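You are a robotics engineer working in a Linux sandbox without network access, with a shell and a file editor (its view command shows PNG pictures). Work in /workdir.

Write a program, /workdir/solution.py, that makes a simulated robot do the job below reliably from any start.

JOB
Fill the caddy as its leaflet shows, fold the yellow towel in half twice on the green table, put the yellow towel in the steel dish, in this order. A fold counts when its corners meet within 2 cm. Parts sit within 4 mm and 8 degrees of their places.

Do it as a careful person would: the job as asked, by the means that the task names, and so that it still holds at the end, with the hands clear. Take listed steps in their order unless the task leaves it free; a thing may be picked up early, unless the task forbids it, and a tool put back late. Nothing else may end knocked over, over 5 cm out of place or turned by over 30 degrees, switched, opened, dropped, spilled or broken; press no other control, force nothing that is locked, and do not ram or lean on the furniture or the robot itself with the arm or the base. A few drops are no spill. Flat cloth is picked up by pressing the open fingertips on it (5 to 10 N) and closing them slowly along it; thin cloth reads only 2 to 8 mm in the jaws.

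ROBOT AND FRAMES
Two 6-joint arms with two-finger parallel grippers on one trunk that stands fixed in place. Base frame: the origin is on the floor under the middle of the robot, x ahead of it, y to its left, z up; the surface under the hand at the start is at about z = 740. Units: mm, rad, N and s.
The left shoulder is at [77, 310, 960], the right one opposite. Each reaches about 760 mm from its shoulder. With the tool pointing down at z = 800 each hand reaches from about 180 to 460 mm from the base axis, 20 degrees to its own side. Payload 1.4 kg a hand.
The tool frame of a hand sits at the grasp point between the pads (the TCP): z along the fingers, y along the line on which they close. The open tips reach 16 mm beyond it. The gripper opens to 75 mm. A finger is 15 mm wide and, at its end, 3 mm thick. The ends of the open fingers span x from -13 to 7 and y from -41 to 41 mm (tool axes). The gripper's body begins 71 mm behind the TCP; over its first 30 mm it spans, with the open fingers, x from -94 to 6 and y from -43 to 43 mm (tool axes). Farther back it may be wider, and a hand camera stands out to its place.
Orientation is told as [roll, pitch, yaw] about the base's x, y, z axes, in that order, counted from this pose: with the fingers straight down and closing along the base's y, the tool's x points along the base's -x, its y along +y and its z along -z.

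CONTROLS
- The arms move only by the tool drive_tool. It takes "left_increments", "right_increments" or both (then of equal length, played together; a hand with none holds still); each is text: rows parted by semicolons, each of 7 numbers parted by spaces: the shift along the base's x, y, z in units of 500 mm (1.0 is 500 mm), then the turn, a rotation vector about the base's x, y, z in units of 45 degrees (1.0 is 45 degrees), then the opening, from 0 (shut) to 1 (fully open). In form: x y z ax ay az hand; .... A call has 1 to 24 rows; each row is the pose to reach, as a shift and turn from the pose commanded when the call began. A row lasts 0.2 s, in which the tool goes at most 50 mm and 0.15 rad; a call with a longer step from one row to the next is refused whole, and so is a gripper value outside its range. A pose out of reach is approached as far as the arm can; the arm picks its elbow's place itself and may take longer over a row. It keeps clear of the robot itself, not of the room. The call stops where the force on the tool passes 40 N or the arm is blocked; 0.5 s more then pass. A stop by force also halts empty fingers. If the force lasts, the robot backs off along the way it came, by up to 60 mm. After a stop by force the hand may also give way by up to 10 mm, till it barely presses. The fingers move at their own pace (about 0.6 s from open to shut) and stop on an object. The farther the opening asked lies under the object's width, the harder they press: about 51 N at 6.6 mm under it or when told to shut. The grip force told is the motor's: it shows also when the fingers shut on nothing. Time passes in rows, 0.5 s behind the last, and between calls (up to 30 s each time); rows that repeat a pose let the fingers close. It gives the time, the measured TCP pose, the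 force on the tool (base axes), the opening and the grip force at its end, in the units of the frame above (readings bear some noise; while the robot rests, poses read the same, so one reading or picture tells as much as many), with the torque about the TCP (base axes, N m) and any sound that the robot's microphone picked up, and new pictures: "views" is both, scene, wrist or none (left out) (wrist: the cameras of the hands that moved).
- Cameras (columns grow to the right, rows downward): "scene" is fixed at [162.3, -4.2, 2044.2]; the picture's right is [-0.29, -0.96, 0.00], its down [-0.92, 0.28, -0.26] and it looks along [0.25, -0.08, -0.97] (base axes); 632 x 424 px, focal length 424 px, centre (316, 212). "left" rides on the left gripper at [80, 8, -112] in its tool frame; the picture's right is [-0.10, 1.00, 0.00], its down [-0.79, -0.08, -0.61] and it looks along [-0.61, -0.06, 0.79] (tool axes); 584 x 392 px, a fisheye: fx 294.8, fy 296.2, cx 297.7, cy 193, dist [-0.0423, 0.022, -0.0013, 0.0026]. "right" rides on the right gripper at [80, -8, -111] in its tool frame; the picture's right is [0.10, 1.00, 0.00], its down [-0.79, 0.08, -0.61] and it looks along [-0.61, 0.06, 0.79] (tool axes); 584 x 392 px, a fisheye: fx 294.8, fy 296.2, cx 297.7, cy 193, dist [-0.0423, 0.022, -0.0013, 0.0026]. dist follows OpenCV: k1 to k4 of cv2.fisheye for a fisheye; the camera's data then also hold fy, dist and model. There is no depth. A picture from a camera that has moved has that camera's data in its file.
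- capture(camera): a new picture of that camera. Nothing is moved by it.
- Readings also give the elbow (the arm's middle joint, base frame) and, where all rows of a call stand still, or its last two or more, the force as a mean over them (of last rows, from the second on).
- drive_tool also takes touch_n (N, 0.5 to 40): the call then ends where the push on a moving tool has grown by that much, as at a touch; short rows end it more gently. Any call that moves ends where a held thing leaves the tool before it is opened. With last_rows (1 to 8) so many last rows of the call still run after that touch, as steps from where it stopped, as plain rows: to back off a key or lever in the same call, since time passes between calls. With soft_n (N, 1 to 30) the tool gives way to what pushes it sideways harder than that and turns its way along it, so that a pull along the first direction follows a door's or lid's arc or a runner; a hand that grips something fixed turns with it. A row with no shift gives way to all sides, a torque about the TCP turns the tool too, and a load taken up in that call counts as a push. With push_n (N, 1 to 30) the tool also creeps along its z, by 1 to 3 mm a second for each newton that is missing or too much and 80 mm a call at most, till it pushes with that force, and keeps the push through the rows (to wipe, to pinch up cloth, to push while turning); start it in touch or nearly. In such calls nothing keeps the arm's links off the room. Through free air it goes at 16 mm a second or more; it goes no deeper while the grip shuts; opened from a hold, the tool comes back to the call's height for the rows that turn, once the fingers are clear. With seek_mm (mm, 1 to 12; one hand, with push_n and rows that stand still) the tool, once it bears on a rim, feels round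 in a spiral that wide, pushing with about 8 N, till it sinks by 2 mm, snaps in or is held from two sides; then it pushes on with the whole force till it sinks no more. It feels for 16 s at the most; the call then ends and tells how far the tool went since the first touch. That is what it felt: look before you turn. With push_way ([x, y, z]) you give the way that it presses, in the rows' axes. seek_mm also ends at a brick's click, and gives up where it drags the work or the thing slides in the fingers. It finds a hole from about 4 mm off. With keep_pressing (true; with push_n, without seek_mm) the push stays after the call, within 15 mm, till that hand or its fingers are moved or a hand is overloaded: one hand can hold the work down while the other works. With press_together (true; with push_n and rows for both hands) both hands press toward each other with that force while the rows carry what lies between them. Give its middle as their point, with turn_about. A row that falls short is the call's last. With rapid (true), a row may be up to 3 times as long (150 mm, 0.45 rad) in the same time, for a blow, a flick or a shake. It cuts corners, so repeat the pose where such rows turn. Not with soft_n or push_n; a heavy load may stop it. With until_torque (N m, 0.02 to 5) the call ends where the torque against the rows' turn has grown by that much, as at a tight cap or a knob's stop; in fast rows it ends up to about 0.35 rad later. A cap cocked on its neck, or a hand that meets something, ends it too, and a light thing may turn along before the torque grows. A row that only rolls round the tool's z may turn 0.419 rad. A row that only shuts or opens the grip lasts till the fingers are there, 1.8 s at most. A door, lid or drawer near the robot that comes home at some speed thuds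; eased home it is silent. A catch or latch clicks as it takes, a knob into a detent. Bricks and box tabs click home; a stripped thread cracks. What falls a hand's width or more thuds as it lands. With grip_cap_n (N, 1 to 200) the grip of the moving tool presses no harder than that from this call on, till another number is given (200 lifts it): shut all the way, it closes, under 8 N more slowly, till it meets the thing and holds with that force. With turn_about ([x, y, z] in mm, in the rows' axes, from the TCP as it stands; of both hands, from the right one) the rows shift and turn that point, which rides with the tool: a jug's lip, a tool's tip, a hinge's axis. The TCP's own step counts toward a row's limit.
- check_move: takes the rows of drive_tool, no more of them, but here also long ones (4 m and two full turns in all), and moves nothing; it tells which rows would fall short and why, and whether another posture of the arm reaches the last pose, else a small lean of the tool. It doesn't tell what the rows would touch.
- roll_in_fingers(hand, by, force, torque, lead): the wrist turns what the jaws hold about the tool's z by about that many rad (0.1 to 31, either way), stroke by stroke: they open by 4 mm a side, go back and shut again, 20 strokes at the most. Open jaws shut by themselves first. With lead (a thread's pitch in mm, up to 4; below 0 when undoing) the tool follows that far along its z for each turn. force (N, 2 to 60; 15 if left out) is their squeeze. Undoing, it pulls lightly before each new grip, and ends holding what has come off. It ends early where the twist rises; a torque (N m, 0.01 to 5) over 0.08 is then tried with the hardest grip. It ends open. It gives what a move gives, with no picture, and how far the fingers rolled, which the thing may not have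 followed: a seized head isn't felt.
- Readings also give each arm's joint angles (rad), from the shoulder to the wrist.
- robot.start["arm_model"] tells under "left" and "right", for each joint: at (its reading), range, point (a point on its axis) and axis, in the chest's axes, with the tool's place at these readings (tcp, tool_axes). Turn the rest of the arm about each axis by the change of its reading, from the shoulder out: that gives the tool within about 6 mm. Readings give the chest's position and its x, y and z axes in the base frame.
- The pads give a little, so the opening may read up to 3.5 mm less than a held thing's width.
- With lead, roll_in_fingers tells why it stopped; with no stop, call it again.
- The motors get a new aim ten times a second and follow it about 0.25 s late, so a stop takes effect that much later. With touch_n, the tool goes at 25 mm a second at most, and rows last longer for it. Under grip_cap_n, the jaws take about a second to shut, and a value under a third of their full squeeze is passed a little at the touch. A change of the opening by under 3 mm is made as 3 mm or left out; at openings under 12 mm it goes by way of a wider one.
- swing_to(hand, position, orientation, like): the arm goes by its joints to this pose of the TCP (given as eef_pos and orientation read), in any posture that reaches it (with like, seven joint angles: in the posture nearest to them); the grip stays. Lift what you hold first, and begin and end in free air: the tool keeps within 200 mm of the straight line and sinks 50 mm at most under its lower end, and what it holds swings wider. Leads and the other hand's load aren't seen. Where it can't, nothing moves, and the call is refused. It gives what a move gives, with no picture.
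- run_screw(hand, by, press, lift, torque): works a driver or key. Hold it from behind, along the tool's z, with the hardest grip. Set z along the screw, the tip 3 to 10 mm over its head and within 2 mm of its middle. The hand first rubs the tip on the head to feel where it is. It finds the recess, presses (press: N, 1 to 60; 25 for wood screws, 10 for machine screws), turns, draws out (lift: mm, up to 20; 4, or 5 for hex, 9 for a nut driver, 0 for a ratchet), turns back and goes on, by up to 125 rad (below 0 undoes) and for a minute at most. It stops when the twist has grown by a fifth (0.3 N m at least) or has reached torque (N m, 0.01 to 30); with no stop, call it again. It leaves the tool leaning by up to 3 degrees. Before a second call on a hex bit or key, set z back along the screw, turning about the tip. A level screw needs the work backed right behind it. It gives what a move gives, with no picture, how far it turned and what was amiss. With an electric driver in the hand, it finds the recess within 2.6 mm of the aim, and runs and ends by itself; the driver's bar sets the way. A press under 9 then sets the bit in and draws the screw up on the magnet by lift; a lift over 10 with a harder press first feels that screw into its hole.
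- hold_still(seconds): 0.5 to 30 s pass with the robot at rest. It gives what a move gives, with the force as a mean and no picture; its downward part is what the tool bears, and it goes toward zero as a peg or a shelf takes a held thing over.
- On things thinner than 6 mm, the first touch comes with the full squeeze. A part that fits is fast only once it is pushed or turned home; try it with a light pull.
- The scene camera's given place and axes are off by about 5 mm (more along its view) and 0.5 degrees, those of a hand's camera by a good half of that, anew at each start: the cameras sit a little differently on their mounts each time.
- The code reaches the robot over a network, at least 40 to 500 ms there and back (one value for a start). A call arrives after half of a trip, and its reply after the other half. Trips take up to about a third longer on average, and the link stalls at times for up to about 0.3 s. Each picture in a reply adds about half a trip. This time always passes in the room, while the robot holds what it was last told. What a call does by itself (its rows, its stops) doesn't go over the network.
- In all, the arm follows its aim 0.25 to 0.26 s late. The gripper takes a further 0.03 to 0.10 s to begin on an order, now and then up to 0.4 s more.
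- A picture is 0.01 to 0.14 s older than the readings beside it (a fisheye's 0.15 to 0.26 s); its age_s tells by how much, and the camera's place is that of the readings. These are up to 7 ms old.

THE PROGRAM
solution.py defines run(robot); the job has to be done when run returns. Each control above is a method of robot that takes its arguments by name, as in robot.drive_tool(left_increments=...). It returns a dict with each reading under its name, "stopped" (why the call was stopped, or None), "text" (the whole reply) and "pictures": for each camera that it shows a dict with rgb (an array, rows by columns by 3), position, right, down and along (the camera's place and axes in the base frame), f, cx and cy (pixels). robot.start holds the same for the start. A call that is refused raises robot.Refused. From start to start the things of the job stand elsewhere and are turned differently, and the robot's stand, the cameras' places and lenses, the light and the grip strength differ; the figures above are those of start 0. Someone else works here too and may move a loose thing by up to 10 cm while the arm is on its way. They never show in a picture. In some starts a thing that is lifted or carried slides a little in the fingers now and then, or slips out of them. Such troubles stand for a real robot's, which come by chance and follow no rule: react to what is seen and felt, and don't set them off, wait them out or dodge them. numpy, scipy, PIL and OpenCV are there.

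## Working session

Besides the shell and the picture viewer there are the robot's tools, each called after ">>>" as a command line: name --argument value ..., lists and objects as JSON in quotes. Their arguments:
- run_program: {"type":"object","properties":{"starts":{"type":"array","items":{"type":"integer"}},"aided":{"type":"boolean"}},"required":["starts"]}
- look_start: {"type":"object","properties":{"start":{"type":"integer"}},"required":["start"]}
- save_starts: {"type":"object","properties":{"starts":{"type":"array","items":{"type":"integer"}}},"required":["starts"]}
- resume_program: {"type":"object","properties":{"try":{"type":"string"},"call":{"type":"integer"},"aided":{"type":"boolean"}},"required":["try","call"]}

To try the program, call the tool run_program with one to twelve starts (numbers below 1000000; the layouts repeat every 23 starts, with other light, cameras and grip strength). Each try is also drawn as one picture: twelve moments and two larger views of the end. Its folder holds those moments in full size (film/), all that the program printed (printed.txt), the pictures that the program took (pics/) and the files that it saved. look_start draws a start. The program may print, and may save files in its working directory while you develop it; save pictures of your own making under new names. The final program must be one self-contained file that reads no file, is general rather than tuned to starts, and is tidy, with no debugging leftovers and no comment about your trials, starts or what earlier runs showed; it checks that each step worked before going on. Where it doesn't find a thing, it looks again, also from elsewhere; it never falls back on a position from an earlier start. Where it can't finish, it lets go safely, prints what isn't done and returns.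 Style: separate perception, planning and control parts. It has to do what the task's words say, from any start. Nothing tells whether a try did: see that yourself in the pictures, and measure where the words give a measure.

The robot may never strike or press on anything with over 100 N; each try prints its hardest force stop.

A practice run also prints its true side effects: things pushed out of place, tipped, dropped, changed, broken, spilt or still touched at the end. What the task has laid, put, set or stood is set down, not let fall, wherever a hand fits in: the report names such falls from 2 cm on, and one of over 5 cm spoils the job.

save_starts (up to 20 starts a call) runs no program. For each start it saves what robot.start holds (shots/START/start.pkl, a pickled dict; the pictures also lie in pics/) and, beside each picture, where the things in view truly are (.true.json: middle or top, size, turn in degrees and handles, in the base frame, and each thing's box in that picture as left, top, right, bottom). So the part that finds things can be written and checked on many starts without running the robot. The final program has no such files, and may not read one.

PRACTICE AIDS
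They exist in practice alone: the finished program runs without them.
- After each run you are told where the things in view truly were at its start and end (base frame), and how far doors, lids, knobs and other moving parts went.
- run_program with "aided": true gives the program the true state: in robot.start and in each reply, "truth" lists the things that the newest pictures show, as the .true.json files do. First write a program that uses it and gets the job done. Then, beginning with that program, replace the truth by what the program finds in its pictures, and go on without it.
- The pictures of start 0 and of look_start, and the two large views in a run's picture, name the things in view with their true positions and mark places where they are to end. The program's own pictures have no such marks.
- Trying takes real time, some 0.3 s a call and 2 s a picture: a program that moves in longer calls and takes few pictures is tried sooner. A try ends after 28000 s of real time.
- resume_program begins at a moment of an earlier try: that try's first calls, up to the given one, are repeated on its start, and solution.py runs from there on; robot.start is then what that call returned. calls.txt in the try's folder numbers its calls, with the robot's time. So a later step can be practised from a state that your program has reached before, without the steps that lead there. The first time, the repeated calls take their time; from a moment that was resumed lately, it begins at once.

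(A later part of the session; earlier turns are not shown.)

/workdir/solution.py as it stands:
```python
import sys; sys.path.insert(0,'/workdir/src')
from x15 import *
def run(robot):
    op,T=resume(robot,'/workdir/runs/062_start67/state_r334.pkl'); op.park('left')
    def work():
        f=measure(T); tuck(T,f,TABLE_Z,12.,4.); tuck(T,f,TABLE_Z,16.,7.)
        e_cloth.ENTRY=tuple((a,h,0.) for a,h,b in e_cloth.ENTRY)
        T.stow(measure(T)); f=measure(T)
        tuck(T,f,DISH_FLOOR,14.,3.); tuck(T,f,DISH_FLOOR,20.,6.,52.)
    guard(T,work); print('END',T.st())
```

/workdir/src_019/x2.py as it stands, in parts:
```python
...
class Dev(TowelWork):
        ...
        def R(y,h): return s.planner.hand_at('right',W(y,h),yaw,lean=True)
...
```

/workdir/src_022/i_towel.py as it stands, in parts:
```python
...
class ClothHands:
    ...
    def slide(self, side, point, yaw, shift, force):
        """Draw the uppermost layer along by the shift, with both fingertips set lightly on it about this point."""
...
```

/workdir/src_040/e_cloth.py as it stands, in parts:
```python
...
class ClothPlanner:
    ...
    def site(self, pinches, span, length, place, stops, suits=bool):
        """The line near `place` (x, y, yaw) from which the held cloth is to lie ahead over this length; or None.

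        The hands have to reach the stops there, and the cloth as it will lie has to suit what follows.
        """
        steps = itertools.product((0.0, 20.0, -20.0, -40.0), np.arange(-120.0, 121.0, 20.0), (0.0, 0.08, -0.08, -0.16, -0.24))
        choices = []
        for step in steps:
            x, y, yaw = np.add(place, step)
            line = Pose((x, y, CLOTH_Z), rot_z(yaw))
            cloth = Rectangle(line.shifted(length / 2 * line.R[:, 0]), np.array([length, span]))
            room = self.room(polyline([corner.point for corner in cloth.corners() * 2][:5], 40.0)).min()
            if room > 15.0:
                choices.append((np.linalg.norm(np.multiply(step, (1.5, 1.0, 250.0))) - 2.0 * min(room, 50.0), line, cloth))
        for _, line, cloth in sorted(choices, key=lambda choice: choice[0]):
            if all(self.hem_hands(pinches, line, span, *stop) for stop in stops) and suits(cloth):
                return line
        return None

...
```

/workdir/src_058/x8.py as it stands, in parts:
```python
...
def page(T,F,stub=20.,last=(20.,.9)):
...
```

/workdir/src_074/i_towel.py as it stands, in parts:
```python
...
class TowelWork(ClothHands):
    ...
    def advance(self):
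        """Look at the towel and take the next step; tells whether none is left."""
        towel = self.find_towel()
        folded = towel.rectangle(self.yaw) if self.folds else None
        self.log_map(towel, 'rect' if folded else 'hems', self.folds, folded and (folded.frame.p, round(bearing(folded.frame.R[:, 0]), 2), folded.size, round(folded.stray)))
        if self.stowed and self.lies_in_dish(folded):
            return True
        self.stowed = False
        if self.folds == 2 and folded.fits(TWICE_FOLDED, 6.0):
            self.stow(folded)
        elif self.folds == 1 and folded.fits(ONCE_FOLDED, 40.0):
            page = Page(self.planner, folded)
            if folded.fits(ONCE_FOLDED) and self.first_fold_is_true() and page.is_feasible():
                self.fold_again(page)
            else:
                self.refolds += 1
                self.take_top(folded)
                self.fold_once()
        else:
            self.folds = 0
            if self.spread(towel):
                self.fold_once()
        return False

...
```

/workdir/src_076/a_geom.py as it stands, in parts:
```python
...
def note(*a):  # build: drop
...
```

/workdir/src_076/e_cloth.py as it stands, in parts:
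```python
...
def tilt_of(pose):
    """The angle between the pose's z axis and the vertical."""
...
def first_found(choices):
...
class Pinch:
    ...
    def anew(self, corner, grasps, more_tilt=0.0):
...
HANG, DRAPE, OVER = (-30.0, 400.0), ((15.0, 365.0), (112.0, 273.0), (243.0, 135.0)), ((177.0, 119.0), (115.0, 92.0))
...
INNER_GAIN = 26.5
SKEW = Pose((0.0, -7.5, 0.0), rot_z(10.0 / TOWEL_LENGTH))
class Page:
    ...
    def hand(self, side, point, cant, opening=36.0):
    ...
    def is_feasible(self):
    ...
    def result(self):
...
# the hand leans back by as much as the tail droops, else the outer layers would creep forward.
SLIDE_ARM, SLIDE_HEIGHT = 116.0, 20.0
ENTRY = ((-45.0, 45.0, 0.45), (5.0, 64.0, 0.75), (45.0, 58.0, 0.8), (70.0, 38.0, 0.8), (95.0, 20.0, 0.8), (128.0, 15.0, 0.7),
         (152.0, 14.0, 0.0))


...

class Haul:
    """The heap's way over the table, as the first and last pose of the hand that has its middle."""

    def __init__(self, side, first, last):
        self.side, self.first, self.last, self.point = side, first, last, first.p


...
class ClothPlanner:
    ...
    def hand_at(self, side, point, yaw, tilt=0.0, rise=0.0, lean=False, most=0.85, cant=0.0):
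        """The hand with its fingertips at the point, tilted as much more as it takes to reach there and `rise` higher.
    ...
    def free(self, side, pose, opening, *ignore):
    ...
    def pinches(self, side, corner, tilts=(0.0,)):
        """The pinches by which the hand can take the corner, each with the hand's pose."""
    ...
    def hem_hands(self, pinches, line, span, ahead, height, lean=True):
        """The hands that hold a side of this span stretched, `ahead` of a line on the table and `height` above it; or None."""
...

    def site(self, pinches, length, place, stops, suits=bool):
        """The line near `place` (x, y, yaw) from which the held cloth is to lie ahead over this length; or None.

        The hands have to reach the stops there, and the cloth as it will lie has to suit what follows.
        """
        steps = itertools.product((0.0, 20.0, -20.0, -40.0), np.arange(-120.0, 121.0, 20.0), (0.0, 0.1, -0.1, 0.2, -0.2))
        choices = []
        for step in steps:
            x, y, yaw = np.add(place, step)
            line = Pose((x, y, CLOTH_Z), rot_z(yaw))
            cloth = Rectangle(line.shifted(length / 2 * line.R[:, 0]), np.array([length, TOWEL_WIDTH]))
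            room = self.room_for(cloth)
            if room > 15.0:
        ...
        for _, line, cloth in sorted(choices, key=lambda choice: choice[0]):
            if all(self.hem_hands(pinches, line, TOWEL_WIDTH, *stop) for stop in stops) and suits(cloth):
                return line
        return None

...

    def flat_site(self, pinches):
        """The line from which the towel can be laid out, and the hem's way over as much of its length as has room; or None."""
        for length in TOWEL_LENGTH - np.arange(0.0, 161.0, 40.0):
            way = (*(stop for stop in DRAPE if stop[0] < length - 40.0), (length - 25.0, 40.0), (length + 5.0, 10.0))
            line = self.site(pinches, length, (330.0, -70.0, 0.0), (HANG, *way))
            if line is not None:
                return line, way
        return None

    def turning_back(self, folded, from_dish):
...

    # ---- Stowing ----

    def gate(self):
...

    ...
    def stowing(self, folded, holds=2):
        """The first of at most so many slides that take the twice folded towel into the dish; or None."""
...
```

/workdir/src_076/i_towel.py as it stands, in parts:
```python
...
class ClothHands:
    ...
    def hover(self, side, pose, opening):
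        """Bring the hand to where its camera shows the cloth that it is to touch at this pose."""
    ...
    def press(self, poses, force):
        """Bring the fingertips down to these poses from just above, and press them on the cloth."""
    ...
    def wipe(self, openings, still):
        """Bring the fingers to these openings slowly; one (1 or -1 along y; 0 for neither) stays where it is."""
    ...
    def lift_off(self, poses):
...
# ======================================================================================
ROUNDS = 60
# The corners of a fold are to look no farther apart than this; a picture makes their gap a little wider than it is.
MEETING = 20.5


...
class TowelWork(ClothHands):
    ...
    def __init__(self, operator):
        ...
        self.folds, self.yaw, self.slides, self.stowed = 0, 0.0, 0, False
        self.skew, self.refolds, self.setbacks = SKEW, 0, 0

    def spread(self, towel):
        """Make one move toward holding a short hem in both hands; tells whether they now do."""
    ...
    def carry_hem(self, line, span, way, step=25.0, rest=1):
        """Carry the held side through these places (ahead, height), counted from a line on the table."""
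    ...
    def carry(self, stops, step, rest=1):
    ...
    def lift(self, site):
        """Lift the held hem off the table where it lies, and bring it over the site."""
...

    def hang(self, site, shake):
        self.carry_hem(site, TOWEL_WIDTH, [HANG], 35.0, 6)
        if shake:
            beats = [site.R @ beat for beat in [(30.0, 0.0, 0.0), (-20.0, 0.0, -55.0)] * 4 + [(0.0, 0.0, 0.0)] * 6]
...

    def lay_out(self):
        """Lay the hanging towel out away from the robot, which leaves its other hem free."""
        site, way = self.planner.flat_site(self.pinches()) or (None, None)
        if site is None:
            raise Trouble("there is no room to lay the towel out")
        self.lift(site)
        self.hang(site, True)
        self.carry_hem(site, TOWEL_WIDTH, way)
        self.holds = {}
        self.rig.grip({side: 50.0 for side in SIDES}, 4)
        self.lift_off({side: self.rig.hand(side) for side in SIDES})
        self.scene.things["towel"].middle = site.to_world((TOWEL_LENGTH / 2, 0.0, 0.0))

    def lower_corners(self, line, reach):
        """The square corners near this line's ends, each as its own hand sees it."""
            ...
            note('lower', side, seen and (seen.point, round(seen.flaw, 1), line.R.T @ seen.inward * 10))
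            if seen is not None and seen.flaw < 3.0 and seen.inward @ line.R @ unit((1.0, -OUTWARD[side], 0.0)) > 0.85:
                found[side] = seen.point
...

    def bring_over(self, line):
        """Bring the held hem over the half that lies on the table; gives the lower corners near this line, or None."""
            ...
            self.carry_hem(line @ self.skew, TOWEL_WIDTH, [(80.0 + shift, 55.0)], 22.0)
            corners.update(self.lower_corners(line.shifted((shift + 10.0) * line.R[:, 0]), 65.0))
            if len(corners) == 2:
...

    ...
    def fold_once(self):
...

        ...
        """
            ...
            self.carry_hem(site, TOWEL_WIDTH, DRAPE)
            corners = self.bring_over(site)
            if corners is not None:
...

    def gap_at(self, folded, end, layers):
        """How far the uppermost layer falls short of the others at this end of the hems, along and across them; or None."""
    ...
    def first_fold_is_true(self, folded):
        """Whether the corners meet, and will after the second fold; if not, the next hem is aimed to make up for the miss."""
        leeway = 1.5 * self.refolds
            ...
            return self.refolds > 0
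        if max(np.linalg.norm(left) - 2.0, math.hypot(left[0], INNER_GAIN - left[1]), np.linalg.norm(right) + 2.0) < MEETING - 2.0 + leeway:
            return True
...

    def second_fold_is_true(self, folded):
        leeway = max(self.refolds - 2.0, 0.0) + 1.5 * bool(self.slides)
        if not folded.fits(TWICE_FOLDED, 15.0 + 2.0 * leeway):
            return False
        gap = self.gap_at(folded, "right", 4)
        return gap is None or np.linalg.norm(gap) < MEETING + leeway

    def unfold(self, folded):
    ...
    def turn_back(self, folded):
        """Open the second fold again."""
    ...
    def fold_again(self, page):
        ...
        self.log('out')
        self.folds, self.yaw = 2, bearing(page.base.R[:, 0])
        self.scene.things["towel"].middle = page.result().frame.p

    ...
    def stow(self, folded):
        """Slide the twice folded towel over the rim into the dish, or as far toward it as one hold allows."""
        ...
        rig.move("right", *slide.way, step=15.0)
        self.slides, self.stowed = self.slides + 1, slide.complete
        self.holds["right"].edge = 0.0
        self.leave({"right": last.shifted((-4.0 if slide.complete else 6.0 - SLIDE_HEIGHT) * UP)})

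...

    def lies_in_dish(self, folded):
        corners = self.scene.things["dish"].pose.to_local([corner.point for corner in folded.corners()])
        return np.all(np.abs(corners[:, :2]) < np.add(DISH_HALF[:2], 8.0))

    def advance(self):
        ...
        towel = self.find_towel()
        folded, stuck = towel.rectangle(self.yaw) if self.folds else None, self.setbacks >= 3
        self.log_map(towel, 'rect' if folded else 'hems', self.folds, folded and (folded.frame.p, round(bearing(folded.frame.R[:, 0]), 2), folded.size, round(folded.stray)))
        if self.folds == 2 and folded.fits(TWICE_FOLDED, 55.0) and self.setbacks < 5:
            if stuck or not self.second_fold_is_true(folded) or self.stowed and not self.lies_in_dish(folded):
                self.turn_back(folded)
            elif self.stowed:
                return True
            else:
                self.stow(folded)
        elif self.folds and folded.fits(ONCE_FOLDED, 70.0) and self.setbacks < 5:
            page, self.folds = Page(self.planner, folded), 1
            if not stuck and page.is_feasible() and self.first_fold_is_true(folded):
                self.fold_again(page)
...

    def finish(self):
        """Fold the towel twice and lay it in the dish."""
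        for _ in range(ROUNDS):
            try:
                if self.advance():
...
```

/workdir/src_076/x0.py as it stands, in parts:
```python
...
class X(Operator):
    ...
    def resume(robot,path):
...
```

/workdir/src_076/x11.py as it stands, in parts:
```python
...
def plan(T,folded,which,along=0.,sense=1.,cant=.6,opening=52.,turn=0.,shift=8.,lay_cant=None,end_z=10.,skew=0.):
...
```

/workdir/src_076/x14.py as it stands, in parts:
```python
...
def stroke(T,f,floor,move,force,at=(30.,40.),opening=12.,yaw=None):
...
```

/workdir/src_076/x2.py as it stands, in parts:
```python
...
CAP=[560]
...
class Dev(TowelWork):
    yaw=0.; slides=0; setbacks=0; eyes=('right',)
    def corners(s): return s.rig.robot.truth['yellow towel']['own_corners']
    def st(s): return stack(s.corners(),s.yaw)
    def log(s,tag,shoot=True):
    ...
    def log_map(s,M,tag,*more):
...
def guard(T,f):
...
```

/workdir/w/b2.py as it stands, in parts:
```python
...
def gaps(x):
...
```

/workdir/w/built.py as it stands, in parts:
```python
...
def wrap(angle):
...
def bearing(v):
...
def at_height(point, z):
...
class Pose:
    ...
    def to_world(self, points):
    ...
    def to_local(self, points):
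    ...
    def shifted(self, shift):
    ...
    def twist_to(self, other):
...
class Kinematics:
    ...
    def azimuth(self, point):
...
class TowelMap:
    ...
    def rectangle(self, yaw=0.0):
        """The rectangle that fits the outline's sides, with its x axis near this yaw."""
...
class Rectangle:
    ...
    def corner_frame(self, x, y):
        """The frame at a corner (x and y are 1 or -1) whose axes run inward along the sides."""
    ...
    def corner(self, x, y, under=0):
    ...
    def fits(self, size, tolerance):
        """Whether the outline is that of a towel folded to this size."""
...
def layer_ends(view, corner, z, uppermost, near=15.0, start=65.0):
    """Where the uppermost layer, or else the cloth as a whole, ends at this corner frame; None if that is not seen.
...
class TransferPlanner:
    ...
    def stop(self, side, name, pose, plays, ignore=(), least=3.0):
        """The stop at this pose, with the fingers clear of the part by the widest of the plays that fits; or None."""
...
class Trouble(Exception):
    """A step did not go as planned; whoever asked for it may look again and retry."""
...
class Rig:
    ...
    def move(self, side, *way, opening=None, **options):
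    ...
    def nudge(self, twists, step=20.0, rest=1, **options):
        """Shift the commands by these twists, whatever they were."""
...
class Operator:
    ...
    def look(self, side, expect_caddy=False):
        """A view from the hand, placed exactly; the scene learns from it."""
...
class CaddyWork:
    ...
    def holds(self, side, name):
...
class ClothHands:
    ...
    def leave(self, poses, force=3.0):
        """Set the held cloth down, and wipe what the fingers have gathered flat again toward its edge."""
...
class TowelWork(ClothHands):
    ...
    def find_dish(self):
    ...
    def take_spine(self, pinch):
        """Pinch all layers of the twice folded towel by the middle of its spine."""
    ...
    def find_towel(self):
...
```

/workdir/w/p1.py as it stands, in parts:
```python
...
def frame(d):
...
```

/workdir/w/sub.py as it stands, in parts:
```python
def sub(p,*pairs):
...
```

```bash
cd /workdir; cat src/e_space.py; cat src/x1.py src/dev.py; grep -n "def hand_axes" -A12 src/*.py | head -40
```

```text
from d_scene import *  # build: drop

# ======================================================================================
# Planning: free space, routes and viewpoints
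# ======================================================================================
FULL_OPENING = 75.0
TIP_REACH = 19.0
ROW_STEP, ROW_TURN = 45.0, 0.13


def other(side):
    return SIDES[1 - SIDES.index(side)]


def straight(start, end, step=ROW_STEP, turn=ROW_TURN):
    """Poses along a straight line, at most `step` mm and `turn` rad apart."""
    twist = start.twist_to(end)
    count = max(1, math.ceil(max(np.linalg.norm(twist[:3]) / step, np.linalg.norm(twist[3:]) / turn) - 1e-6))
    return [start.nudged(twist * (k + 1) / count) for k in range(count)]


@functools.lru_cache(maxsize=None)
def hand_balls(side, opening):
    """The hand as balls (x, y, z, radius) in its tool frame."""
    balls = []
    for sign in (1.0, -1.0):
        for z in (TIP_REACH - 2, 8.0, 0.0, -8.0, -16.0, -24.0, -32.0, -42.0, -54.0):
            thick, far = finger_thickness(z), finger_far_edge(z)
            for share in np.linspace(0.0, 1.0, 2 + int((6.0 - far) / 12)):
                x = 5.0 + share * (far - 4.0)
                balls.append((x, sign * (opening / 2 + 1.0 + thick * (1.0 - 0.6 * share) - 2.0), z, 2.0))
                balls.append((x, sign * (opening / 2 + 2.0), z, 2.0))
    balls += [(x, y, -72.0, 13.0) for x in np.linspace(-88, -5, 6) for y in np.linspace(-38, 38, 6)]
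    balls += [(-44.0, 0.0, z, 33.0) for z in (-105.0, -135.0, -165.0)]
    across = 8.0 if side == "left" else -8.0
    balls += [(x, across, -122.0, 7.0) for x in np.linspace(-5, 65, 6)] + [(88.0, across, -121.0, 22.0)]
    return np.array(balls)


def tip_pose(point, axes):
    """The hand with these axes whose fingertips reach down to `point`."""
    tips = axes @ np.array([0.0, 0.0, TIP_REACH])
    lowest = tips[2] - 6.5 * abs(axes[2, 0])
    return Pose(np.asarray(point, float) - (tips[0], tips[1], lowest), axes)


class Space:
    """What the arms must keep clear of, and ways for them that do."""

    def __init__(self, scene):
        self.scene, self.calibration = scene, scene.calibration
        self.kinematics = {side: errors.kinematics for side, errors in self.calibration.errors.items()}
        post = Shape((0, 0), (68, 0, "black"), (68, 300, "black"), (0, 300, "black"))
        self.body = [PLATE, Block.box(Pose((-60.0, 0.0, 1300.0), np.eye(3)), (60.0, 60.0, 600.0))]
        self.body += [Solid.standing(post, self.kinematics[side].base) for side in SIDES]
        self.arms = {}

    def reaches(self, side, pose, least=0.04):
        kinematics = self.kinematics[side]
        margin = kinematics.margin(pose)
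        if margin < least - 0.1 or margin > least + 0.25:
            return margin > least
        return kinematics.margin(self.calibration.reading_for(side, pose)) > least

    def balls(self, side, pose, opening, load=None):
        """The hand, what it holds (balls in the tool frame), the wrist and the forearm as balls."""
        hand = hand_balls(side, round(opening))
        hand = hand if load is None else np.vstack([hand, load])
        kinematics = self.kinematics[side]
        joints = kinematics.chain(kinematics.inverse(pose)[0])[1]
        links = [joints[3] + share * (joints[2] - joints[3]) for share in np.linspace(0.0, 0.8, 5)]
        links += [joints[4], (joints[3] + joints[4]) / 2]
        return np.vstack([np.column_stack([pose.to_world(hand[:, :3]), hand[:, 3]]),
                          np.column_stack([links, np.full(len(links), 38.0)])])

    def note_arm(self, side, pose, opening):
        self.arms[side] = self.balls(side, pose, opening)

    @staticmethod
    def gap(first, second):
        """The least distance between two arms' balls, less the berth that the robot itself gives their links."""
        radii = [balls[:, 3] + 14.0 * (balls[:, 3] > 30.0) for balls in (first, second)]
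        return float(np.min(distance.cdist(first[:, :3], second[:, :3]) - radii[0][:, None] - radii[1]))

    def clearance(self, side, pose, opening, load=None, ignore=()):
        """The least distance from the arm to the things, the robot's body and (unless ignored) the other arm."""
        balls = self.balls(side, pose, opening, load)
        gaps = [min(thing.gap(balls) for thing in self.body)]
        if gaps[0] < 35.0:
            as_read = self.balls(side, self.calibration.reading_for(side, pose), opening)
            gaps.append(min(thing.gap(as_read) for thing in self.body) - 6.0)
        gaps += [thing.gap(balls) for name, thing in self.scene.things.items() if name not in ignore]
        bulky = balls[balls[:, 3] > 5.0]
        gaps.append(np.min(bulky[:, 2] - bulky[:, 3]) - TABLE_Z)
        if other(side) in self.arms and "arm" not in ignore:
            gaps.append(self.gap(balls, self.arms[other(side)]) - 10.0)
        return float(min(gaps))

    def lifted(self, side, pose, z):
        """The pose at another height, drawn back toward the shoulder as far as reach demands."""
        back = -heading(self.kinematics[side].azimuth(pose.p))
        for retreat in np.arange(0.0, 200.0, 12.0):
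            trial = Pose(at_height(pose.p + retreat * back, z), pose.R)
            if self.reaches(side, trial, 0.07):
                return trial
        return None

    def sweep(self, side, start, end):
        """Poses on the way that the joints take from one pose to another, with the height kept even."""
        kinematics = self.kinematics[side]
        first, last = kinematics.inverse(start)[0], kinematics.inverse(end)[0]
        count = max(len(straight(start, end)), math.ceil(np.abs(last - first)[0] * 550 / ROW_STEP),
                    math.ceil(np.abs(last - first)[3:].max() / ROW_TURN * 0.8))
        poses = []
        for share in np.arange(1, count) / count:
            pose = kinematics.forward(first + share * (last - first))
            level = Pose(at_height(pose.p, start.p[2] + share * (end.p[2] - start.p[2])), pose.R)
            poses.append(level if kinematics.margin(level) > 0.16 else pose)
        return poses + [end]

    def route(self, side, start, goal, opening, load=None, ignore=(), margin=18.0):
        """True poses that lead from start to goal, as low as the things between them allow; None if none do."""
        ends = [self.clearance(side, pose, opening, load, ignore) for pose in (start, goal)]
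        best = (-np.inf, None)
        low, high = sorted((start.p[2], goal.p[2]))
        for z in [None] + [z for z in np.arange(low + 30.0, max(high, 1000.0) + 31.0, 35.0)]:
            first, last = (pose if z is None or pose.p[2] >= z else self.lifted(side, pose, z)
                           for pose in (start, goal))
            if first is None or last is None:
                continue
            way = (straight(start, first) if first is not start else []) + self.sweep(side, first, last)
            way += straight(last, goal) if last is not goal else []
            slack = np.inf
            for before, after in zip([start] + way, way):
                for pose in (before.toward(after, 0.5), after):
                    need = min(margin, *(end - 1.0 + 0.15 * np.linalg.norm((pose.p - place.p)[:2])
                                         for end, place in zip(ends, (start, goal))))
                    slack = min(slack, self.clearance(side, pose, opening, load, ignore) - need)
                if slack < best[0]:
                    break
            if slack > best[0] and all(self.reaches(side, pose, 0.0) for pose in way):
                best = (slack, way)
            if best[0] >= 0.0:
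                break
        return best[1] if best[0] > -0.5 * margin else None

    def viewpoint(self, side, points, heights, near=None, avoid=(), turns=(0.0, 0.5, -0.5, 1.1, -1.1, 1.6, -1.6)):
        """The hand pose whose camera shows most of the points, seen steeply; None if there is none."""
        mount, kinematics = self.calibration.mounts[side], self.kinematics[side]
        middle = points.mean(axis=0)
        azimuth = kinematics.azimuth(middle)
        trials = []
        for turn, tilt, height, aim in itertools.product(turns, (-0.15, 0.0, 0.2, 0.4, 0.6, 0.8), heights,
                                                         (0.15, 0.3, 0.45)):
            axes = rot_z(azimuth) @ rot((0.0, -tilt, 0.0)) @ rot_z(turn) @ FINGERS_DOWN
            sight = axes @ np.array([-math.sin(aim), 0.0, math.cos(aim)])
            eye = middle + sight * height / sight[2]
            pose = Pose(eye - axes @ mount.p, axes)
            if sight[2] > -0.4 or kinematics.margin(pose) < 0.05 or np.linalg.norm((pose.p - kinematics.base)[:2]) < 200.0:
                continue
            local = (points - eye) @ axes
            ahead, across = np.arctan2(-local[:, 0], local[:, 2]), np.arctan2(local[:, 1], local[:, 2])
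            shown = (ahead > 0.05) & (ahead < 0.52) & (np.abs(across) < 0.8)
            steep = (eye - points)[:, 2] / np.linalg.norm(eye - points, axis=1)
            score = np.mean(shown * steep) - 0.02 * abs(turn) - 0.05 * abs(aim - 0.3)
            score -= 0.0 if near is None else 1e-4 * np.linalg.norm(pose.p - near.p)
            score -= sum(0.5 for seen in avoid if np.linalg.norm(seen - eye) < 70.0)
            trials.append((score, pose))
        for score, pose in sorted(trials, key=lambda trial: -trial[0]):
            if self.reaches(side, pose, 0.12) and self.clearance(side, pose, FULL_OPENING) > 25.0:
                return pose
        return None
"""dev-only: aided experiment helpers (2)"""
from h_caddy import *
import dev, pickle, time, os, types
np.set_printoptions(precision=1,suppress=True,linewidth=170)
def ticket(path='/workdir/w/ticket'):
    k=0
    while True:
        try: os.close(os.open(f'{path}_{k}',os.O_CREAT|os.O_EXCL)); return k
        except FileExistsError: k+=1
def fresh(robot,run,call):
    """an Operator for a resumed try without a pickled state"""
    L=dev.load(f'/workdir/runs/{run}/log.pkl'); robot=dev.Recorder(robot); robot.n=call
    op=Operator(types.SimpleNamespace(start=L[0][3])); rig=op.rig; rig.robot=robot
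    for n,name,kw,r in L[1:call+1]:
        if name!='drive_tool': continue
        rig.take(r)
        for s in SIDES:
            if f'{s}_increments' in kw:
                row=np.array(kw[f'{s}_increments'].split(';')[-1].split(),float); a=rig.arms[s]
                a.aim=a.read if (r['stopped'] or 'out of reach' in r['text']) else a.aim.nudged(np.r_[row[:3]*500,row[3:6]*math.pi/4]); a.opening=row[6]*75
    for l in L[:call+1]:
        for t in l[3].get('truth',[]) or []: robot.truth[t['name']]=dict(t,call=l[0])
    return op
def save(op,tag,*more):
    r=op.rig.robot; op.rig.robot=None; pickle.dump((op,r.n,r.truth,*more),open(f'state_{tag}.pkl','wb')); op.rig.robot=r; note('saved',tag)
def resume(robot,path):
    op,n,truth,*more=pickle.load(open(path,'rb')); r=op.rig.robot=dev.Recorder(robot); r.truth.update({**truth,**r.truth}); r.n=n; return (op,*more)
def tow(op,tag=''):
    r=op.rig.robot; t=r.truth['yellow towel']; c=np.array(t['own_corners'])
    note(tag,'corners',c.astype(int).tolist(),'open',t['lies_open'],'top',t['top_z'],'' if t['call']==r.n else 'OLD',{k:v for k,v in t.items() if k not in('name','centre','corners','top_z','own_corners','lies_open','box','call')} or ''); return c
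def reach(op,side,p,yaw=None,tilt=0.0,rise=0,lean=False):
    az=op.space.kinematics[side].azimuth(p); yaw=az if yaw is None else yaw
    for t in np.arange(tilt,1.3,0.05):
        R=rot(-t*heading(az+math.pi/2))@hand_axes(yaw) if lean else hand_axes(yaw,t*np.sign(math.cos(yaw-az)))
        P=tip_pose(p,R)
        if op.space.reaches(side,P) and op.space.reaches(side,P.shifted((0,0,rise))): return P
def pinch(op,poses,opening=40,force=6,rows=6,lift=25,shot=()):
    rig=op.rig
    for k,P in poses.items(): op.go(k,P.shifted((0,0,45)),opening,ignore=('towel',))
    rig.follow({k:[P.shifted((0,0,8))] for k,P in poses.items()},step=25); rig.settle({k:P.shifted((0,0,8)) for k,P in poses.items()},1.0,2)
    up={k:rig.arms[k].aim for k in poses}; f0={k:rig.arms[k].force for k in poses}
    rig.nudge({k:np.array([0,0,-8,0,0,0])+rig.arms[k].give(P,-force*UP,P.to_world((0,0,16))) for k,P in poses.items()},step=10,rest=2)
    for k,P in poses.items(): note(k,'press dev',P.twist_to(rig.hand(k))[:3],'f',rig.arms[k].force-f0[k],'tilt',round(math.degrees(math.acos(min(1,-P.R[2,2])))))
    for k in shot: rig.picture(k)
    if not rig.grip({k:0 for k in poses},rows): note('cut',rig.reply['stopped'][:70]); rig.grip({k:0 for k in poses},2)
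    rig.drive({k:straight(rig.arms[k].aim,up[k].shifted((0,0,lift-8)),12,.1)+[up[k].shifted((0,0,lift-8))] for k in poses})
    for k in poses: note(k,'width',rig.arms[k].width)
    for k in shot: rig.picture(k)
    return {k:rig.arms[k].width>1.0 for k in poses}
def release(op,sides,opening=40,lift=60):
    op.rig.grip({k:opening for k in sides},3); op.rig.follow({k:[op.space.lifted(k,op.rig.hand(k),op.rig.hand(k).p[2]+lift)] for k in sides},step=25)
"""Development-only helpers (recording)."""
import pickle, cv2, numpy as np, time
class Recorder:
    def __init__(self, robot):
        self._r = robot; self.Refused = robot.Refused; self.start = robot.start; self.n = 0
        self.f = open('log.pkl', 'wb'); self._save('start', {}, robot.start); self.last = robot.start; self.truth = {}
        self._truth(robot.start); REC[0] = self
    def _truth(self, r):
        t = r.get('truth')
        if t:
            for th in (t['things'] if isinstance(t, dict) else t):
                self.truth[th['name']] = dict(th, call=self.n)
    def _save(self, name, kw, r):
        r = dict(r); r['pictures'] = {c: dict(p, rgb=cv2.imencode('.png', p['rgb'])[1]) for c, p in r.get('pictures', {}).items()}
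        pickle.dump((self.n, name, kw, r), self.f); self.f.flush()
    def __getattr__(self, name):
        fn = getattr(self._r, name)
        def call(**kw):
            self.n += 1
            r = fn(**kw); self._save(name, kw, r); self._truth(r); self.last = r
            return r
        return call
def load(path, decode=True):
    out = []
    with open(path, 'rb') as f:
        while True:
            try: n, name, kw, r = pickle.load(f)
            except (EOFError, pickle.UnpicklingError): break
            if decode:
                for p in r['pictures'].values(): p['rgb'] = cv2.imdecode(p['rgb'], 1)
            out.append((n, name, kw, r))
    return out
REC=[None]
def note(*a):
    np.set_printoptions(precision=1,suppress=True,linewidth=170)
    with open('dbg.txt','a') as f: print(REC[0].n if REC[0] else '',*[round(float(x),2) if isinstance(x,(float,np.floating)) else x for x in a],file=f)
src/a_geom.py:61:def hand_axes(yaw, tilt=0.0, lean=0.0):
src/a_geom.py-62-    """Tool axes: fingers down, camera looking along `yaw`, tips tilted that way and leant to its left."""
src/a_geom.py-63-    return rot_z(yaw) @ rot((lean, 0.0, 0.0)) @ rot((0.0, -tilt, 0.0)) @ FINGERS_DOWN
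src/a_geom.py-64-
src/a_geom.py-65-
src/a_geom.py-66-class Pose:
src/a_geom.py-67-    """A rigid placement: position p (mm) and axes R (as columns)."""
src/a_geom.py-68-
src/a_geom.py-69-    def __init__(self, p, R):
src/a_geom.py-70-        self.p = np.array(p, float)
src/a_geom.py-71-        self.R = np.array(R, float)
src/a_geom.py-72-
src/a_geom.py-73-    def __matmul__(self, other):
```

```bash
cd /workdir; for d in runs/062_* runs/06[3-9]_* runs/07[0-5]_*; do o=$(grep -E -A6 "pinch right (52|56|60).0 1[024].0" $d/dbg.txt 2>/dev/null | grep -E "pinch right (52|56|60).0 1|four" | sed -e "s/array//g; s/  */ /g; s/ 2 ((.*//; s/tips.*//; s/four [0-9]*\[[-0-9,]*\]//; s/tilt [0-9.]*//; s/pinch right//" | cut -c1-70 | head -4 | tr '\n' '|'); [ -n "$o" ] && echo "$(basename $d) $o"; done; head -c 700 runs/074_*/solution.py
```

```text
068_start67 344  52.0 10.0  width 8.0|346 pinched  [5,-5,3] [0,-5,9] [7,12,23] max 18 |349 half  [7,-5,4] [1,-4,9] [5,13,23] max 18 |352 turned  [8,-3,5] [-1,-2,9] [-2,17,27] max 22 |
069_start67 353  52.0 10.0  width 8.4|
070_start67 353  52.0 10.0  width 8.0|355 pinched  [6,-4,3] [1,-5,9] [7,10,24] max 16 |367 rect  [5,-5,4] [0,-5,9] [1,12,24] max 17|
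071_start67 353  52.0 10.0  width 8.0|355 pinched  [5,-4,3] [0,-5,9] [6,11,23] max 17 |366 rect  [7,-4,3] [1,-4,9] [2,17,24] max 21|374  52.0 10.0  width 8.4|
072_start67 353  52.0 10.0  width 8.0|355 pinched  [5,-5,3] [0,-5,9] [6,10,23] max 16 |369 rect  [6,-4,3] [0,-3,8] [2,16,24] max 20|378  52.0 10.0  width 8.4|
073_start67 353  52.0 10.0  width 7.6|355 pinched  [5,-6,3] [-3,-3,7] [1,13,23] max 19 |359 entry  [5,-6,3] [-4,-1,7] [3,15,23] max 21 |362 entry  [5,-6,4] [-3,-1,8] [5,11,26] max 17 |
074_start67 352  52.0 10.0  width 8.4|354 pinched  [5,-6,3] [-4,-2,7] [2,11,23] max 17 |358 entry  [4,-7,3] [-5,-1,7] [1,10,22] max 17 |361 entry  [4,-7,4] [-6,-2,8] [-1,1,24] max 11 |
import sys; sys.path.insert(0,'/workdir/src')
from x14 import *
def run(robot):
    op,T=resume(robot,'/workdir/runs/062_start67/state_r334.pkl'); T.film=True; T.wiping=0.; op.park('left')
    guard(T,lambda: stow_all(T)); print('END',T.st())
```

```bash
cd /workdir; cat src/x14.py; ls runs/076_start79/state* | tr '\n' ' '; cat > w/e21.py <<'EOF'
import sys; sys.path.insert(0,'w')
from sub import sub
sub('e_cloth.py',
'''         (152.0, 14.0, 0.0))
''','''         (160.0, 14.0, 0.0))
''',
'''class Haul:
''','''class Tuck:
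    """Two fingertips that close on a corner of the stack from this opening, by this stroke.

    The outer one pins the lower layers where they show, and the inner one wipes the uppermost toward it.
    """

    def __init__(self, corner, pose, opening, stroke, edge):
        self.corner, self.pose, self.opening, self.stroke, self.edge = corner, pose, opening, stroke, edge


class Haul:
''',
'''    def site(self, pinches, length, place, stops, suits=bool):''','''    def site(self, pinches, length, place, stops, suits=bool, span=TOWEL_WIDTH):''',
'''np.array([length, TOWEL_WIDTH]))''','''np.array([length, span]))''',
'''self.hem_hands(pinches, line, TOWEL_WIDTH, *stop) for stop in stops)''','''self.hem_hands(pinches, line, span, *stop) for stop in stops)''',
'''    def flat_site(self, pinches):
        """The line from which the towel can be laid out, and the hem's way over as much of its length as has room; or None."""
        for length in TOWEL_LENGTH - np.arange(0.0, 161.0, 40.0):
            way = (*(stop for stop in DRAPE if stop[0] < length - 40.0), (length - 25.0, 40.0), (length + 5.0, 10.0))
            line = self.site(pinches, length, (330.0, -70.0, 0.0), (HANG, *way))
            if line is not None:
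                return line, way
        return None
''','''    def flat_site(self, pinches, span=TOWEL_WIDTH):
        """Where the towel, held by a side of this span, can be laid out over as much of its length as has room; or None.

        Gives the line that it will lie from, the span, and the held side's way.
        """
        less = (TOWEL_LENGTH - TOWEL_WIDTH) * (span > TOWEL_LENGTH - 45.0)
        for length in TOWEL_LENGTH - np.arange(less, 161.0, 40.0):
            way = [(ahead, height - less) for ahead, height in DRAPE if ahead < length - 40.0]
            way += [(length - 25.0, 40.0), (length + 5.0, 10.0)]
            line = self.site(pinches, length, (330.0, -70.0, 0.0), (HANG, *way), span=span)
            if line is not None:
                return line, span, way
        return None
''',
'''    # ---- Stowing ----
''','''    def tuck(self, corner, floor, gap):
        """The tuck against the greater part of the uppermost layer's gap at this corner frame; or None."""
        axis = int(np.argmax(gap))
        inward, along, opening = corner.R[:, axis], corner.R[:, 1 - axis], min(gap[axis] + 30.0, 65.0)
        point = at_height(corner.p + (gap[1 - axis] + 18.0) * along + (5.0 + opening / 2) * inward, floor + STACK_HEIGHT)
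        cant = math.asin(LAYER / opening) * np.sign(np.cross(along, inward)[2])
        poses = (self.hand_at("right", point, bearing(sense * along), rise=45.0, most=0.6, cant=sense * cant) for sense in (1.0, -1.0))
        pose = min((pose for pose in poses if self.free("right", pose, opening, "dish")), key=tilt_of, default=None)
        return pose and Tuck(corner, pose, opening, min(gap[axis] + 3.0, 26.0), -np.sign(pose.R[:, 1] @ inward))

    # ---- Stowing ----

    def centring(self, folded):
        """The haul that slides the stack along the dish's floor to its middle; or None."""
        dish = self.scene.things["dish"].pose
        yaw = self.space.kinematics["right"].azimuth(dish.p)
        turn = wrap(2 * (bearing(dish.R[:, 0]) - bearing(folded.frame.R[:, 0]))) / 2
        first, last = (self.hand_at("right", at_height(point, DISH_FLOOR + STACK_HEIGHT + LAYER / 2), yaw + more, rise=45.0)
                       for point, more in ((folded.frame.p, 0.0), (dish.p, turn)))
        return first and last and Haul("right", first, last)
''',
'''SLIDE_ARM, SLIDE_HEIGHT = 116.0, 20.0
''','''SLIDE_ARM, SLIDE_HEIGHT, STACK_HEIGHT = 116.0, 20.0, 19.0
''')
sub('i_towel.py',
'''ROUNDS = 60
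# The corners of a fold are to look no farther apart than this; a picture makes their gap a little wider than it is.
MEETING = 20.5
''','''ROUNDS = 80
# After so many seconds with the towel, a fold is no longer opened to be made anew.
PATIENCE = 1900.0
# The corners of a fold are to look no farther apart than this; a picture makes their gap a little wider than it is.
# If they look farther apart than that, the uppermost is tucked toward the others.
MEETING, SNUG = 20.5, 16.0
''',
'''        self.skew, self.refolds, self.setbacks = SKEW, 0, 0
''','''        self.skew, self.refolds, self.setbacks = SKEW, 0, 0
        self.gaps, self.shifts, self.deadline = [], 0, math.inf
''',
'''    def hang(self, site, shake):
        self.carry_hem(site, TOWEL_WIDTH, [HANG], 35.0, 6)
''','''    def draw_taut(self, site):
        """Draw the hands apart till the hanging towel holds them back; gives the span of its held side."""
        span = TOWEL_WIDTH
        for wanted in ((TOWEL_WIDTH + TOWEL_LENGTH) / 2, TOWEL_LENGTH):
            hands = self.hem_hands(site, wanted, *HANG)
            if hands is None:
                break
            self.carry([hands], 14.0, 2)
            tips = [hands[side].to_world(TIP_REACH * UP) - self.rig.hand(side).to_world(TIP_REACH * UP) for side in SIDES]
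            lack = (tips[0] - tips[1]) @ site.R[:, 1]
            span = max(wanted - max(lack - 8.0, 0.0), TOWEL_WIDTH)
            note('taut', wanted, lack)
            if lack > 22.0:
                break
        return span

    def hang(self, site, shake, span=TOWEL_WIDTH):
        self.carry_hem(site, span, [HANG], 35.0, 6)
''',
'''        site, way = self.planner.flat_site(self.pinches()) or (None, None)
        if site is None:
            raise Trouble("there is no room to lay the towel out")
        self.lift(site)
        self.hang(site, True)
        self.carry_hem(site, TOWEL_WIDTH, way)
''','''        plan = self.planner.flat_site(self.pinches())
        if plan is None:
            raise Trouble("there is no room to lay the towel out")
        self.lift(plan[0])
        self.carry_hem(plan[0], TOWEL_WIDTH, [HANG], 35.0)
        spans = np.arange(self.draw_taut(plan[0]), TOWEL_WIDTH + 15.0, -25.0)
        site, span, way = first_found(self.planner.flat_site(self.pinches(), span) for span in spans) or plan
        note('lay', span, site.p, way[-1])
        self.hang(site, True, span)
        self.carry_hem(site, span, way)
''',
'''site.to_world((TOWEL_LENGTH / 2, 0.0, 0.0))''','''site.to_world((way[-1][0] / 2, 0.0, 0.0))''',
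'''    def lower_corners(self, line, reach):''','''    def lower_corners(self, line, reach, most_flaw=3.0):''',
'''seen.flaw < 3.0 and''','''seen.flaw < most_flaw and''',
'''    def bring_over(self, line):''','''    def bring_over(self, line, most_flaw):''',
'''line.R[:, 0]), 65.0))''','''line.R[:, 0]), 65.0, most_flaw))''',
'''self.bring_over(site)''','''self.bring_over(site, 3.0 if attempt else 1.2)''',
'''math.hypot(left[0], INNER_GAIN - left[1]), ''','''''',
'''        """Whether the corners meet, and will after the second fold; if not,''','''        """Whether the corners meet; if not,''',
'''    def second_fold_is_true(self, folded):
        leeway = max(self.refolds - 2.0, 0.0) + 1.5 * bool(self.slides)
        if not folded.fits(TWICE_FOLDED, 15.0 + 2.0 * leeway):
            return False
        gap = self.gap_at(folded, "right", 4)
        return gap is None or np.linalg.norm(gap) < MEETING + leeway
''','''    def tuck(self, tuck, floor):
        self.hover("right", tuck.pose, tuck.opening)
        view = self.operator.look("right")
        ends = layer_ends(view, tuck.corner, floor + 1.5 * LAYER, False, 4.0, 55.0)
        note('tuck', ends, tuck.opening, tuck.stroke, tilt_of(tuck.pose))
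        pose = view.slack @ tuck.pose.shifted(tuck.corner.R @ (np.zeros(3) if ends is None else ends))
        self.press({"right": pose}, 6.0)
        shift = self.wipe({"right": tuck.opening - tuck.stroke}, {"right": tuck.edge})["right"]
        self.lift_off({"right": pose.shifted(shift)})

    def neaten(self, folded):
        """Tuck the uppermost layer once more if that is called for and has helped so far; tells whether it was."""
        gap, floor = self.gap_at(folded, "right", 4), DISH_FLOOR if self.stowed else TABLE_Z
        self.gaps.append(0.0 if gap is None else np.linalg.norm(gap))
        hope = 3 if self.gaps[-1] < MEETING - 1.5 else 5
        stalled = len(self.gaps) > hope and min(self.gaps[-hope:]) > min(self.gaps[:-hope]) - 3.0 or len(self.gaps) > 2 * hope
        tuck = SNUG < self.gaps[-1] < 45.0 and not stalled and self.planner.tuck(folded.corner_frame(-1, -1), floor, gap)
        if tuck:
            self.tuck(tuck, floor)
        return bool(tuck)

    def second_fold_is_true(self, folded):
        leeway = max(self.refolds - 1.0, 0.0) + 1.5 * bool(self.slides)
        return folded.fits(TWICE_FOLDED, 17.0 + 2.0 * leeway) and self.gaps[-1] < MEETING + leeway
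''',
'''        self.folds, self.yaw = 2, bearing(page.base.R[:, 0])
''','''        self.folds, self.yaw, self.gaps = 2, bearing(page.base.R[:, 0]), []
''',
'''        self.slides, self.stowed = self.slides + 1, slide.complete
''','''        self.slides, self.stowed, self.gaps, self.shifts = self.slides + 1, slide.complete, [], 0
''',
'''    def lies_in_dish(self, folded):
        corners = self.scene.things["dish"].pose.to_local([corner.point for corner in folded.corners()])
        return np.all(np.abs(corners[:, :2]) < np.add(DISH_HALF[:2], 8.0))
''','''    def overhang(self, folded):
        """How far the stack reaches beyond the dish's outline."""
        corners = self.scene.things["dish"].pose.to_local([corner.point for corner in folded.corners()])
        return np.max(np.abs(corners[:, :2]) - DISH_HALF[:2])

    def centre(self, folded):
        """Slide the stack off the dish's wall if it lies against that; tells whether it did."""
        haul = self.stowed and self.shifts < 3 and self.overhang(folded) > -2.0 and self.planner.centring(folded)
        if haul:
            note('centre', haul.first.p, haul.last.p, self.overhang(folded))
            self.shifts += 1
            self.operator.go("right", haul.first.shifted(40.0 * UP), FULL_OPENING, ignore=("towel",))
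            self.press({"right": haul.first}, 5.0)
            self.rig.nudge({"right": haul.first.twist_to(haul.last)}, 8.0, 2)
            self.lift_off({"right": self.rig.hand("right")})
        return bool(haul)

    def see_to_stack(self, folded):
        """Take the next step with the twice folded towel; tells whether none is left."""
        if self.setbacks >= 3 and not self.stowed:
            self.turn_back(folded)
        elif self.setbacks >= 3 or not (self.centre(folded) or self.neaten(folded)):
            sound = not self.gaps or self.second_fold_is_true(folded)
            if not (sound and (not self.stowed or self.overhang(folded) < 10.0) or self.is_late()):
                self.turn_back(folded)
            elif self.stowed:
                return True
            else:
                self.stow(folded)
        return False

    def is_late(self):
        return self.rig.reply["t"] > self.deadline
''',
'''        folded, stuck = towel.rectangle(self.yaw) if self.folds else None, self.setbacks >= 3
''','''        folded = towel.rectangle(self.yaw) if self.folds else None
''',
'''            if stuck or not self.second_fold_is_true(folded) or self.stowed and not self.lies_in_dish(folded):
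                self.turn_back(folded)
            elif self.stowed:
                return True
            else:
                self.stow(folded)
''','''            if self.see_to_stack(folded):
                return True
''',
'''            if not stuck and page.is_feasible() and self.first_fold_is_true(folded):''',
'''            if self.setbacks < 3 and page.is_feasible() and (self.is_late() or self.first_fold_is_true(folded)):''',
'''        for _ in range(ROUNDS):
            try:''','''        self.deadline = self.rig.reply["t"] + PATIENCE
        for _ in range(ROUNDS):
            if self.is_late() and not self.folds:
                break
            try:''')
EOF
python w/e21.py; grep -n "flat_site" src/[a-j]*.py
```

```text
"""dev-only: strokes"""
from x2 import *
def stroke(T,f,floor,move,force,at=(30.,40.),opening=12.,yaw=None):
    rig,C=T.rig,T.planner; fr=f.corner_frame(-1,-1); p=at_height(fr.to_world((*at,0.)),floor+21.)
    yaw=wrap(2*bearing(f.frame.R[:,0]))/2
    P=C.hand_at('right',p,yaw,rise=45.); T.operator.go('right',P.shifted(45*UP),opening,ignore=('towel','dish'))
    T.press({'right':P},force); T.log('pressed'); d=f.frame.R@np.array([*move,0.])
    rig.nudge({'right':np.r_[d,0,0,0]},step=5.,rest=2); T.log('moved'); T.lift_off({'right':P.shifted(d)}); T.log('stroked %s %s'%(move,force))
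def stow_all(T):
    for k in range(3):
        if T.stowed: break
        T.advance()
    M=T.find_towel(); f=M.rectangle(T.yaw); T.log_map(M,'rect',f.frame.p,f.size,f.stray); print('IN',T.st()); return f
runs/076_start79/state_caddy.pkl runs/076_start79/state_r178.pkl runs/076_start79/state_r197.pkl runs/076_start79/state_r220.pkl runs/076_start79/state_r271.pkl runs/076_start79/state_r315.pkl runs/076_start79/state_r350.pkl runs/076_start79/state_r371.pkl runs/076_start79/state_r406.pkl runs/076_start79/state_r466.pkl runs/076_start79/state_r511.pkl runs/076_start79/state_r546.pkl runs/076_start79/state_r568.pkl runs/076_start79/state_r602.pkl runs/076_start79/state_r633.pkl runs/076_start79/state_r664.pkl src/e_cloth.py:456:            if self.apart(poses, 48.0) and self.flat_site(stances):
src/e_cloth.py:526:    def flat_site(self, pinches, span=TOWEL_WIDTH):
src/i_towel.py:349:        plan = self.planner.flat_site(self.pinches())
src/i_towel.py:355:        site, span, way = first_found(self.planner.flat_site(self.pinches(), span) for span in spans) or plan
```

```bash
cd /workdir; python - <<'EOF'
import sys; sys.path.insert(0,'w')
from sub import sub
sub('x2.py',"    yaw=0.; slides=0; setbacks=0; eyes=('right',)\n","    yaw=0.; slides=0; setbacks=0; eyes=('right',); gaps=(); shifts=0; deadline=1e9\n")
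EOF
cat > src/x16.py <<'EOF'
"""dev-only: stow with logs"""
from x2 import *
import e_cloth, i_towel
def measure(T):
    M=T.find_towel(); f=M.rectangle(T.yaw); T.log_map(M,'rect',f.frame.p,f.size,f.stray); return f
def stow(T,f,film=True):
    T.find_dish(); slide=T.planner.stowing(f); rig=T.rig; T.take_spine(slide.pinch); T.log('pinched')
    T.yaw, T.scene.things["towel"].middle = bearing(slide.result.frame.R[:, 0]), slide.result.frame.p
    n=len(slide.way)-len(e_cloth.ENTRY); cuts=[0,n//2,n+1,n+2,n+4,n+6,len(slide.way)] if film else [0,len(slide.way)]
    for a,b in zip(cuts,cuts[1:]):
        rig.move('right',*slide.way[a:b],step=15.)
        if film: T.log('stop %d/%d'%(b-n,n))
    T.slides,T.stowed,T.gaps,T.shifts=1,True,[],0; T.holds['right'].edge=0.
    T.leave({'right':slide.way[-1].shifted(-4*UP)}); T.log('left')
EOF
cat > solution.py <<'EOF'
import sys; sys.path.insert(0,'/workdir/src')
from x16 import *
def run(robot):
    op,T=resume(robot,'/workdir/runs/076_start79/state_r315.pkl'); T.gaps=[]; CAP[0]=9999
    def work():
        stow(T,measure(T))
        for k in range(5):
            f=measure(T)
            if not (T.centre(f) or T.neaten(f)): break
        measure(T)
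    guard(T,work); print('END',T.st())
EOF
cd src && python -c "import x16"
```

```text
(no output)
```

>>> resume_program --try "076_start79" --call 315 --aided true

```text
start 79: the program ran to its end; ended at 771 s after 97 calls; force stops 0; side effects: none; picture: runs/078_start79/film.png
truly, at the start (base frame, mm): wooden caddy middle [291.0, 224.0, 752.0], turned -85.0 degrees; lather bowl middle [460.0, 87.0, 761.0], turned -161.0 degrees; lather brush middle [404.0, 346.0, 785.0], turned -88.0 degrees; wax stick middle [606.0, 84.0, 768.0], turned -162.0 degrees; aftershave flask middle [470.0, 257.0, 785.0], turned -74.0 degrees; talc shaker middle [584.0, -2.0, 777.0], turned 36.0 degrees; beard oil middle [478.0, 198.0, 772.0], turned -159.0 degrees; soap cake middle [550.0, 84.0, 753.0], turned -155.0 degrees; bowl lid middle [506.0, 389.0, 753.0], turned -138.0 degrees; yellow towel middle [428.0, -141.0, 760.0], its own corners [[433.0, -73.0, 743.0], [346.0, -205.0, 747.0], [480.0, -294.0, 743.0], [517.0, -92.0, 743.0]], 31% lying open; green table top [560.0, -100.0, 740.0], turned -90.0 degrees; steel dish top [395.0, -485.0, 744.0], turned -90.0 degrees; steel dish middle [395.0, -485.0, 755.0], turned -90.0 degrees; caddy leaflet middle [758.0, 214.0, 873.0], turned -88.0 degrees
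truly, at the end (base frame, mm): wooden caddy middle [295.0, 267.0, 752.0], turned -90.0 degrees; lather bowl middle [283.0, 334.0, 768.0], turned -141.0 degrees; lather brush middle [316.0, 270.0, 792.0], turned -162.0 degrees; wax stick middle [265.0, 270.0, 775.0], turned -133.0 degrees; aftershave flask middle [312.0, 224.0, 792.0], turned -113.0 degrees; talc shaker middle [279.0, 179.0, 784.0], turned 65.0 degrees; beard oil middle [260.0, 227.0, 779.0], turned -167.0 degrees; bowl lid middle [283.0, 333.0, 796.0], turned -157.0 degrees; yellow towel middle [394.0, -473.0, 756.0], its own corners [[489.0, -413.0, 767.0], [490.0, -403.0, 764.0], [479.0, -403.0, 751.0], [470.0, -399.0, 747.0]], 27% lying open; green table top [560.0, -100.0, 740.0], turned -90.0 degrees; steel dish top [395.0, -485.0, 744.0], turned -90.0 degrees; steel dish middle [395.0, -485.0, 755.0], turned -90.0 degrees; label feeder middle [441.0, 880.0, 777.0], turned -90.0 degrees
END four 3210[470,-399,747] [-9,4,4] [-20,5,17] [-18,15,20] max 24
```

```bash
cd /workdir; cat runs/078*/dbg.txt | sed -e "s/array//g; s/  */ /g" | cut -c1-170
```

```text
319 rect four 3210[336,-200,743] [-3,3,5] [-7,5,20] [3,16,21] max 16 [ 422.2 -115.5 743. ] [200.9 150.4] 3.79
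326 dish [ 392.1 -483.1 755. ] [ 389.4 -483.5 755. ]
330 edge right [ 0.8 -8. 0. ]
335 pinch right 52.0 10.0 tilt 17.88 width 7.8
337 pinched four 3210[334,-190,743] [-3,4,5] [-8,7,19] [3,16,19] max 16 tips [399. -84. 762.] dish [ 395. -485.]
341 stop -12/24 four 3210[490,-71,743] [-4,-2,4] [-10,-7,18] [-19,9,18] max 21 tips [ 548. -194. 763.] dish [ 395. -485.]
345 stop 1/24 four 3210[519,-292,743] [-1,6,4] [-4,13,18] [14,15,19] max 21 tips [ 387. -329. 785.] dish [ 395. -485.]
348 stop 2/24 four 3210[499,-308,743] [-3,5,4] [-10,9,18] [6,15,19] max 16 tips [ 388. -375. 802.] dish [ 395. -485.]
351 stop 4/24 four 2310[513,-391,766] [6,-7,4] [-9,12,8] [5,15,9] max 24 tips [ 390. -442. 777.] dish [ 395. -485.]
354 stop 6/24 four 3210[504,-423,747] [-6,9,4] [-14,16,18] [2,23,20] max 23 tips [ 390. -503. 762.] dish [ 395. -485.]
357 stop 7/24 four 3210[505,-446,747] [-6,8,4] [-13,16,18] [5,23,20] max 23 tips [ 390. -532. 762.] dish [ 395. -485.]
365 left four 3210[512,-426,747] [-6,8,4] [-14,14,18] [1,25,20] max 25 tips dish [ 395. -485.]
368 rect four 3210[512,-426,747] [-6,8,4] [-14,14,18] [1,25,20] max 25 [ 415.6 -470.6 750. ] [216.6 148.5] 19.75
368 centre [ 415.6 -470.6 785. ] [ 389.4 -483.5 785. ] 9.39
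378 rect four 3210[475,-405,747] [-8,5,4] [-18,9,18] [-9,25,20] max 27 [ 393.3 -484. 750. ] [205.6 151.4] 5.39
381 gap right [11. 18.5] [-82. 7. 232.]
384 tuck [-2.5 2.5 0. ] 48.5 21.5 0.12
392 rect four 3210[472,-402,747] [-9,5,4] [-20,7,17] [-16,21,21] max 26 [ 395.3 -477. 750. ] [213.2 144.5] 5.13
395 gap right [ 8.8 15.5] [-80. -30. 229.]
398 tuck [4.5 5.8 0. ] 45.5 18.5 0.13
406 rect four 3210[470,-399,747] [-9,4,4] [-20,5,17] [-18,15,20] max 24 [ 395.8 -474.4 750. ] [214.4 143.3] 5.17
409 gap right [ 6.5 12.5] [-80. -32. 232.]
412 rect four 3210[470,-399,747] [-9,4,4] [-20,5,17] [-18,15,20] max 24 [ 394.3 -479.4 750. ] [209.3 149.4] 4.7
```

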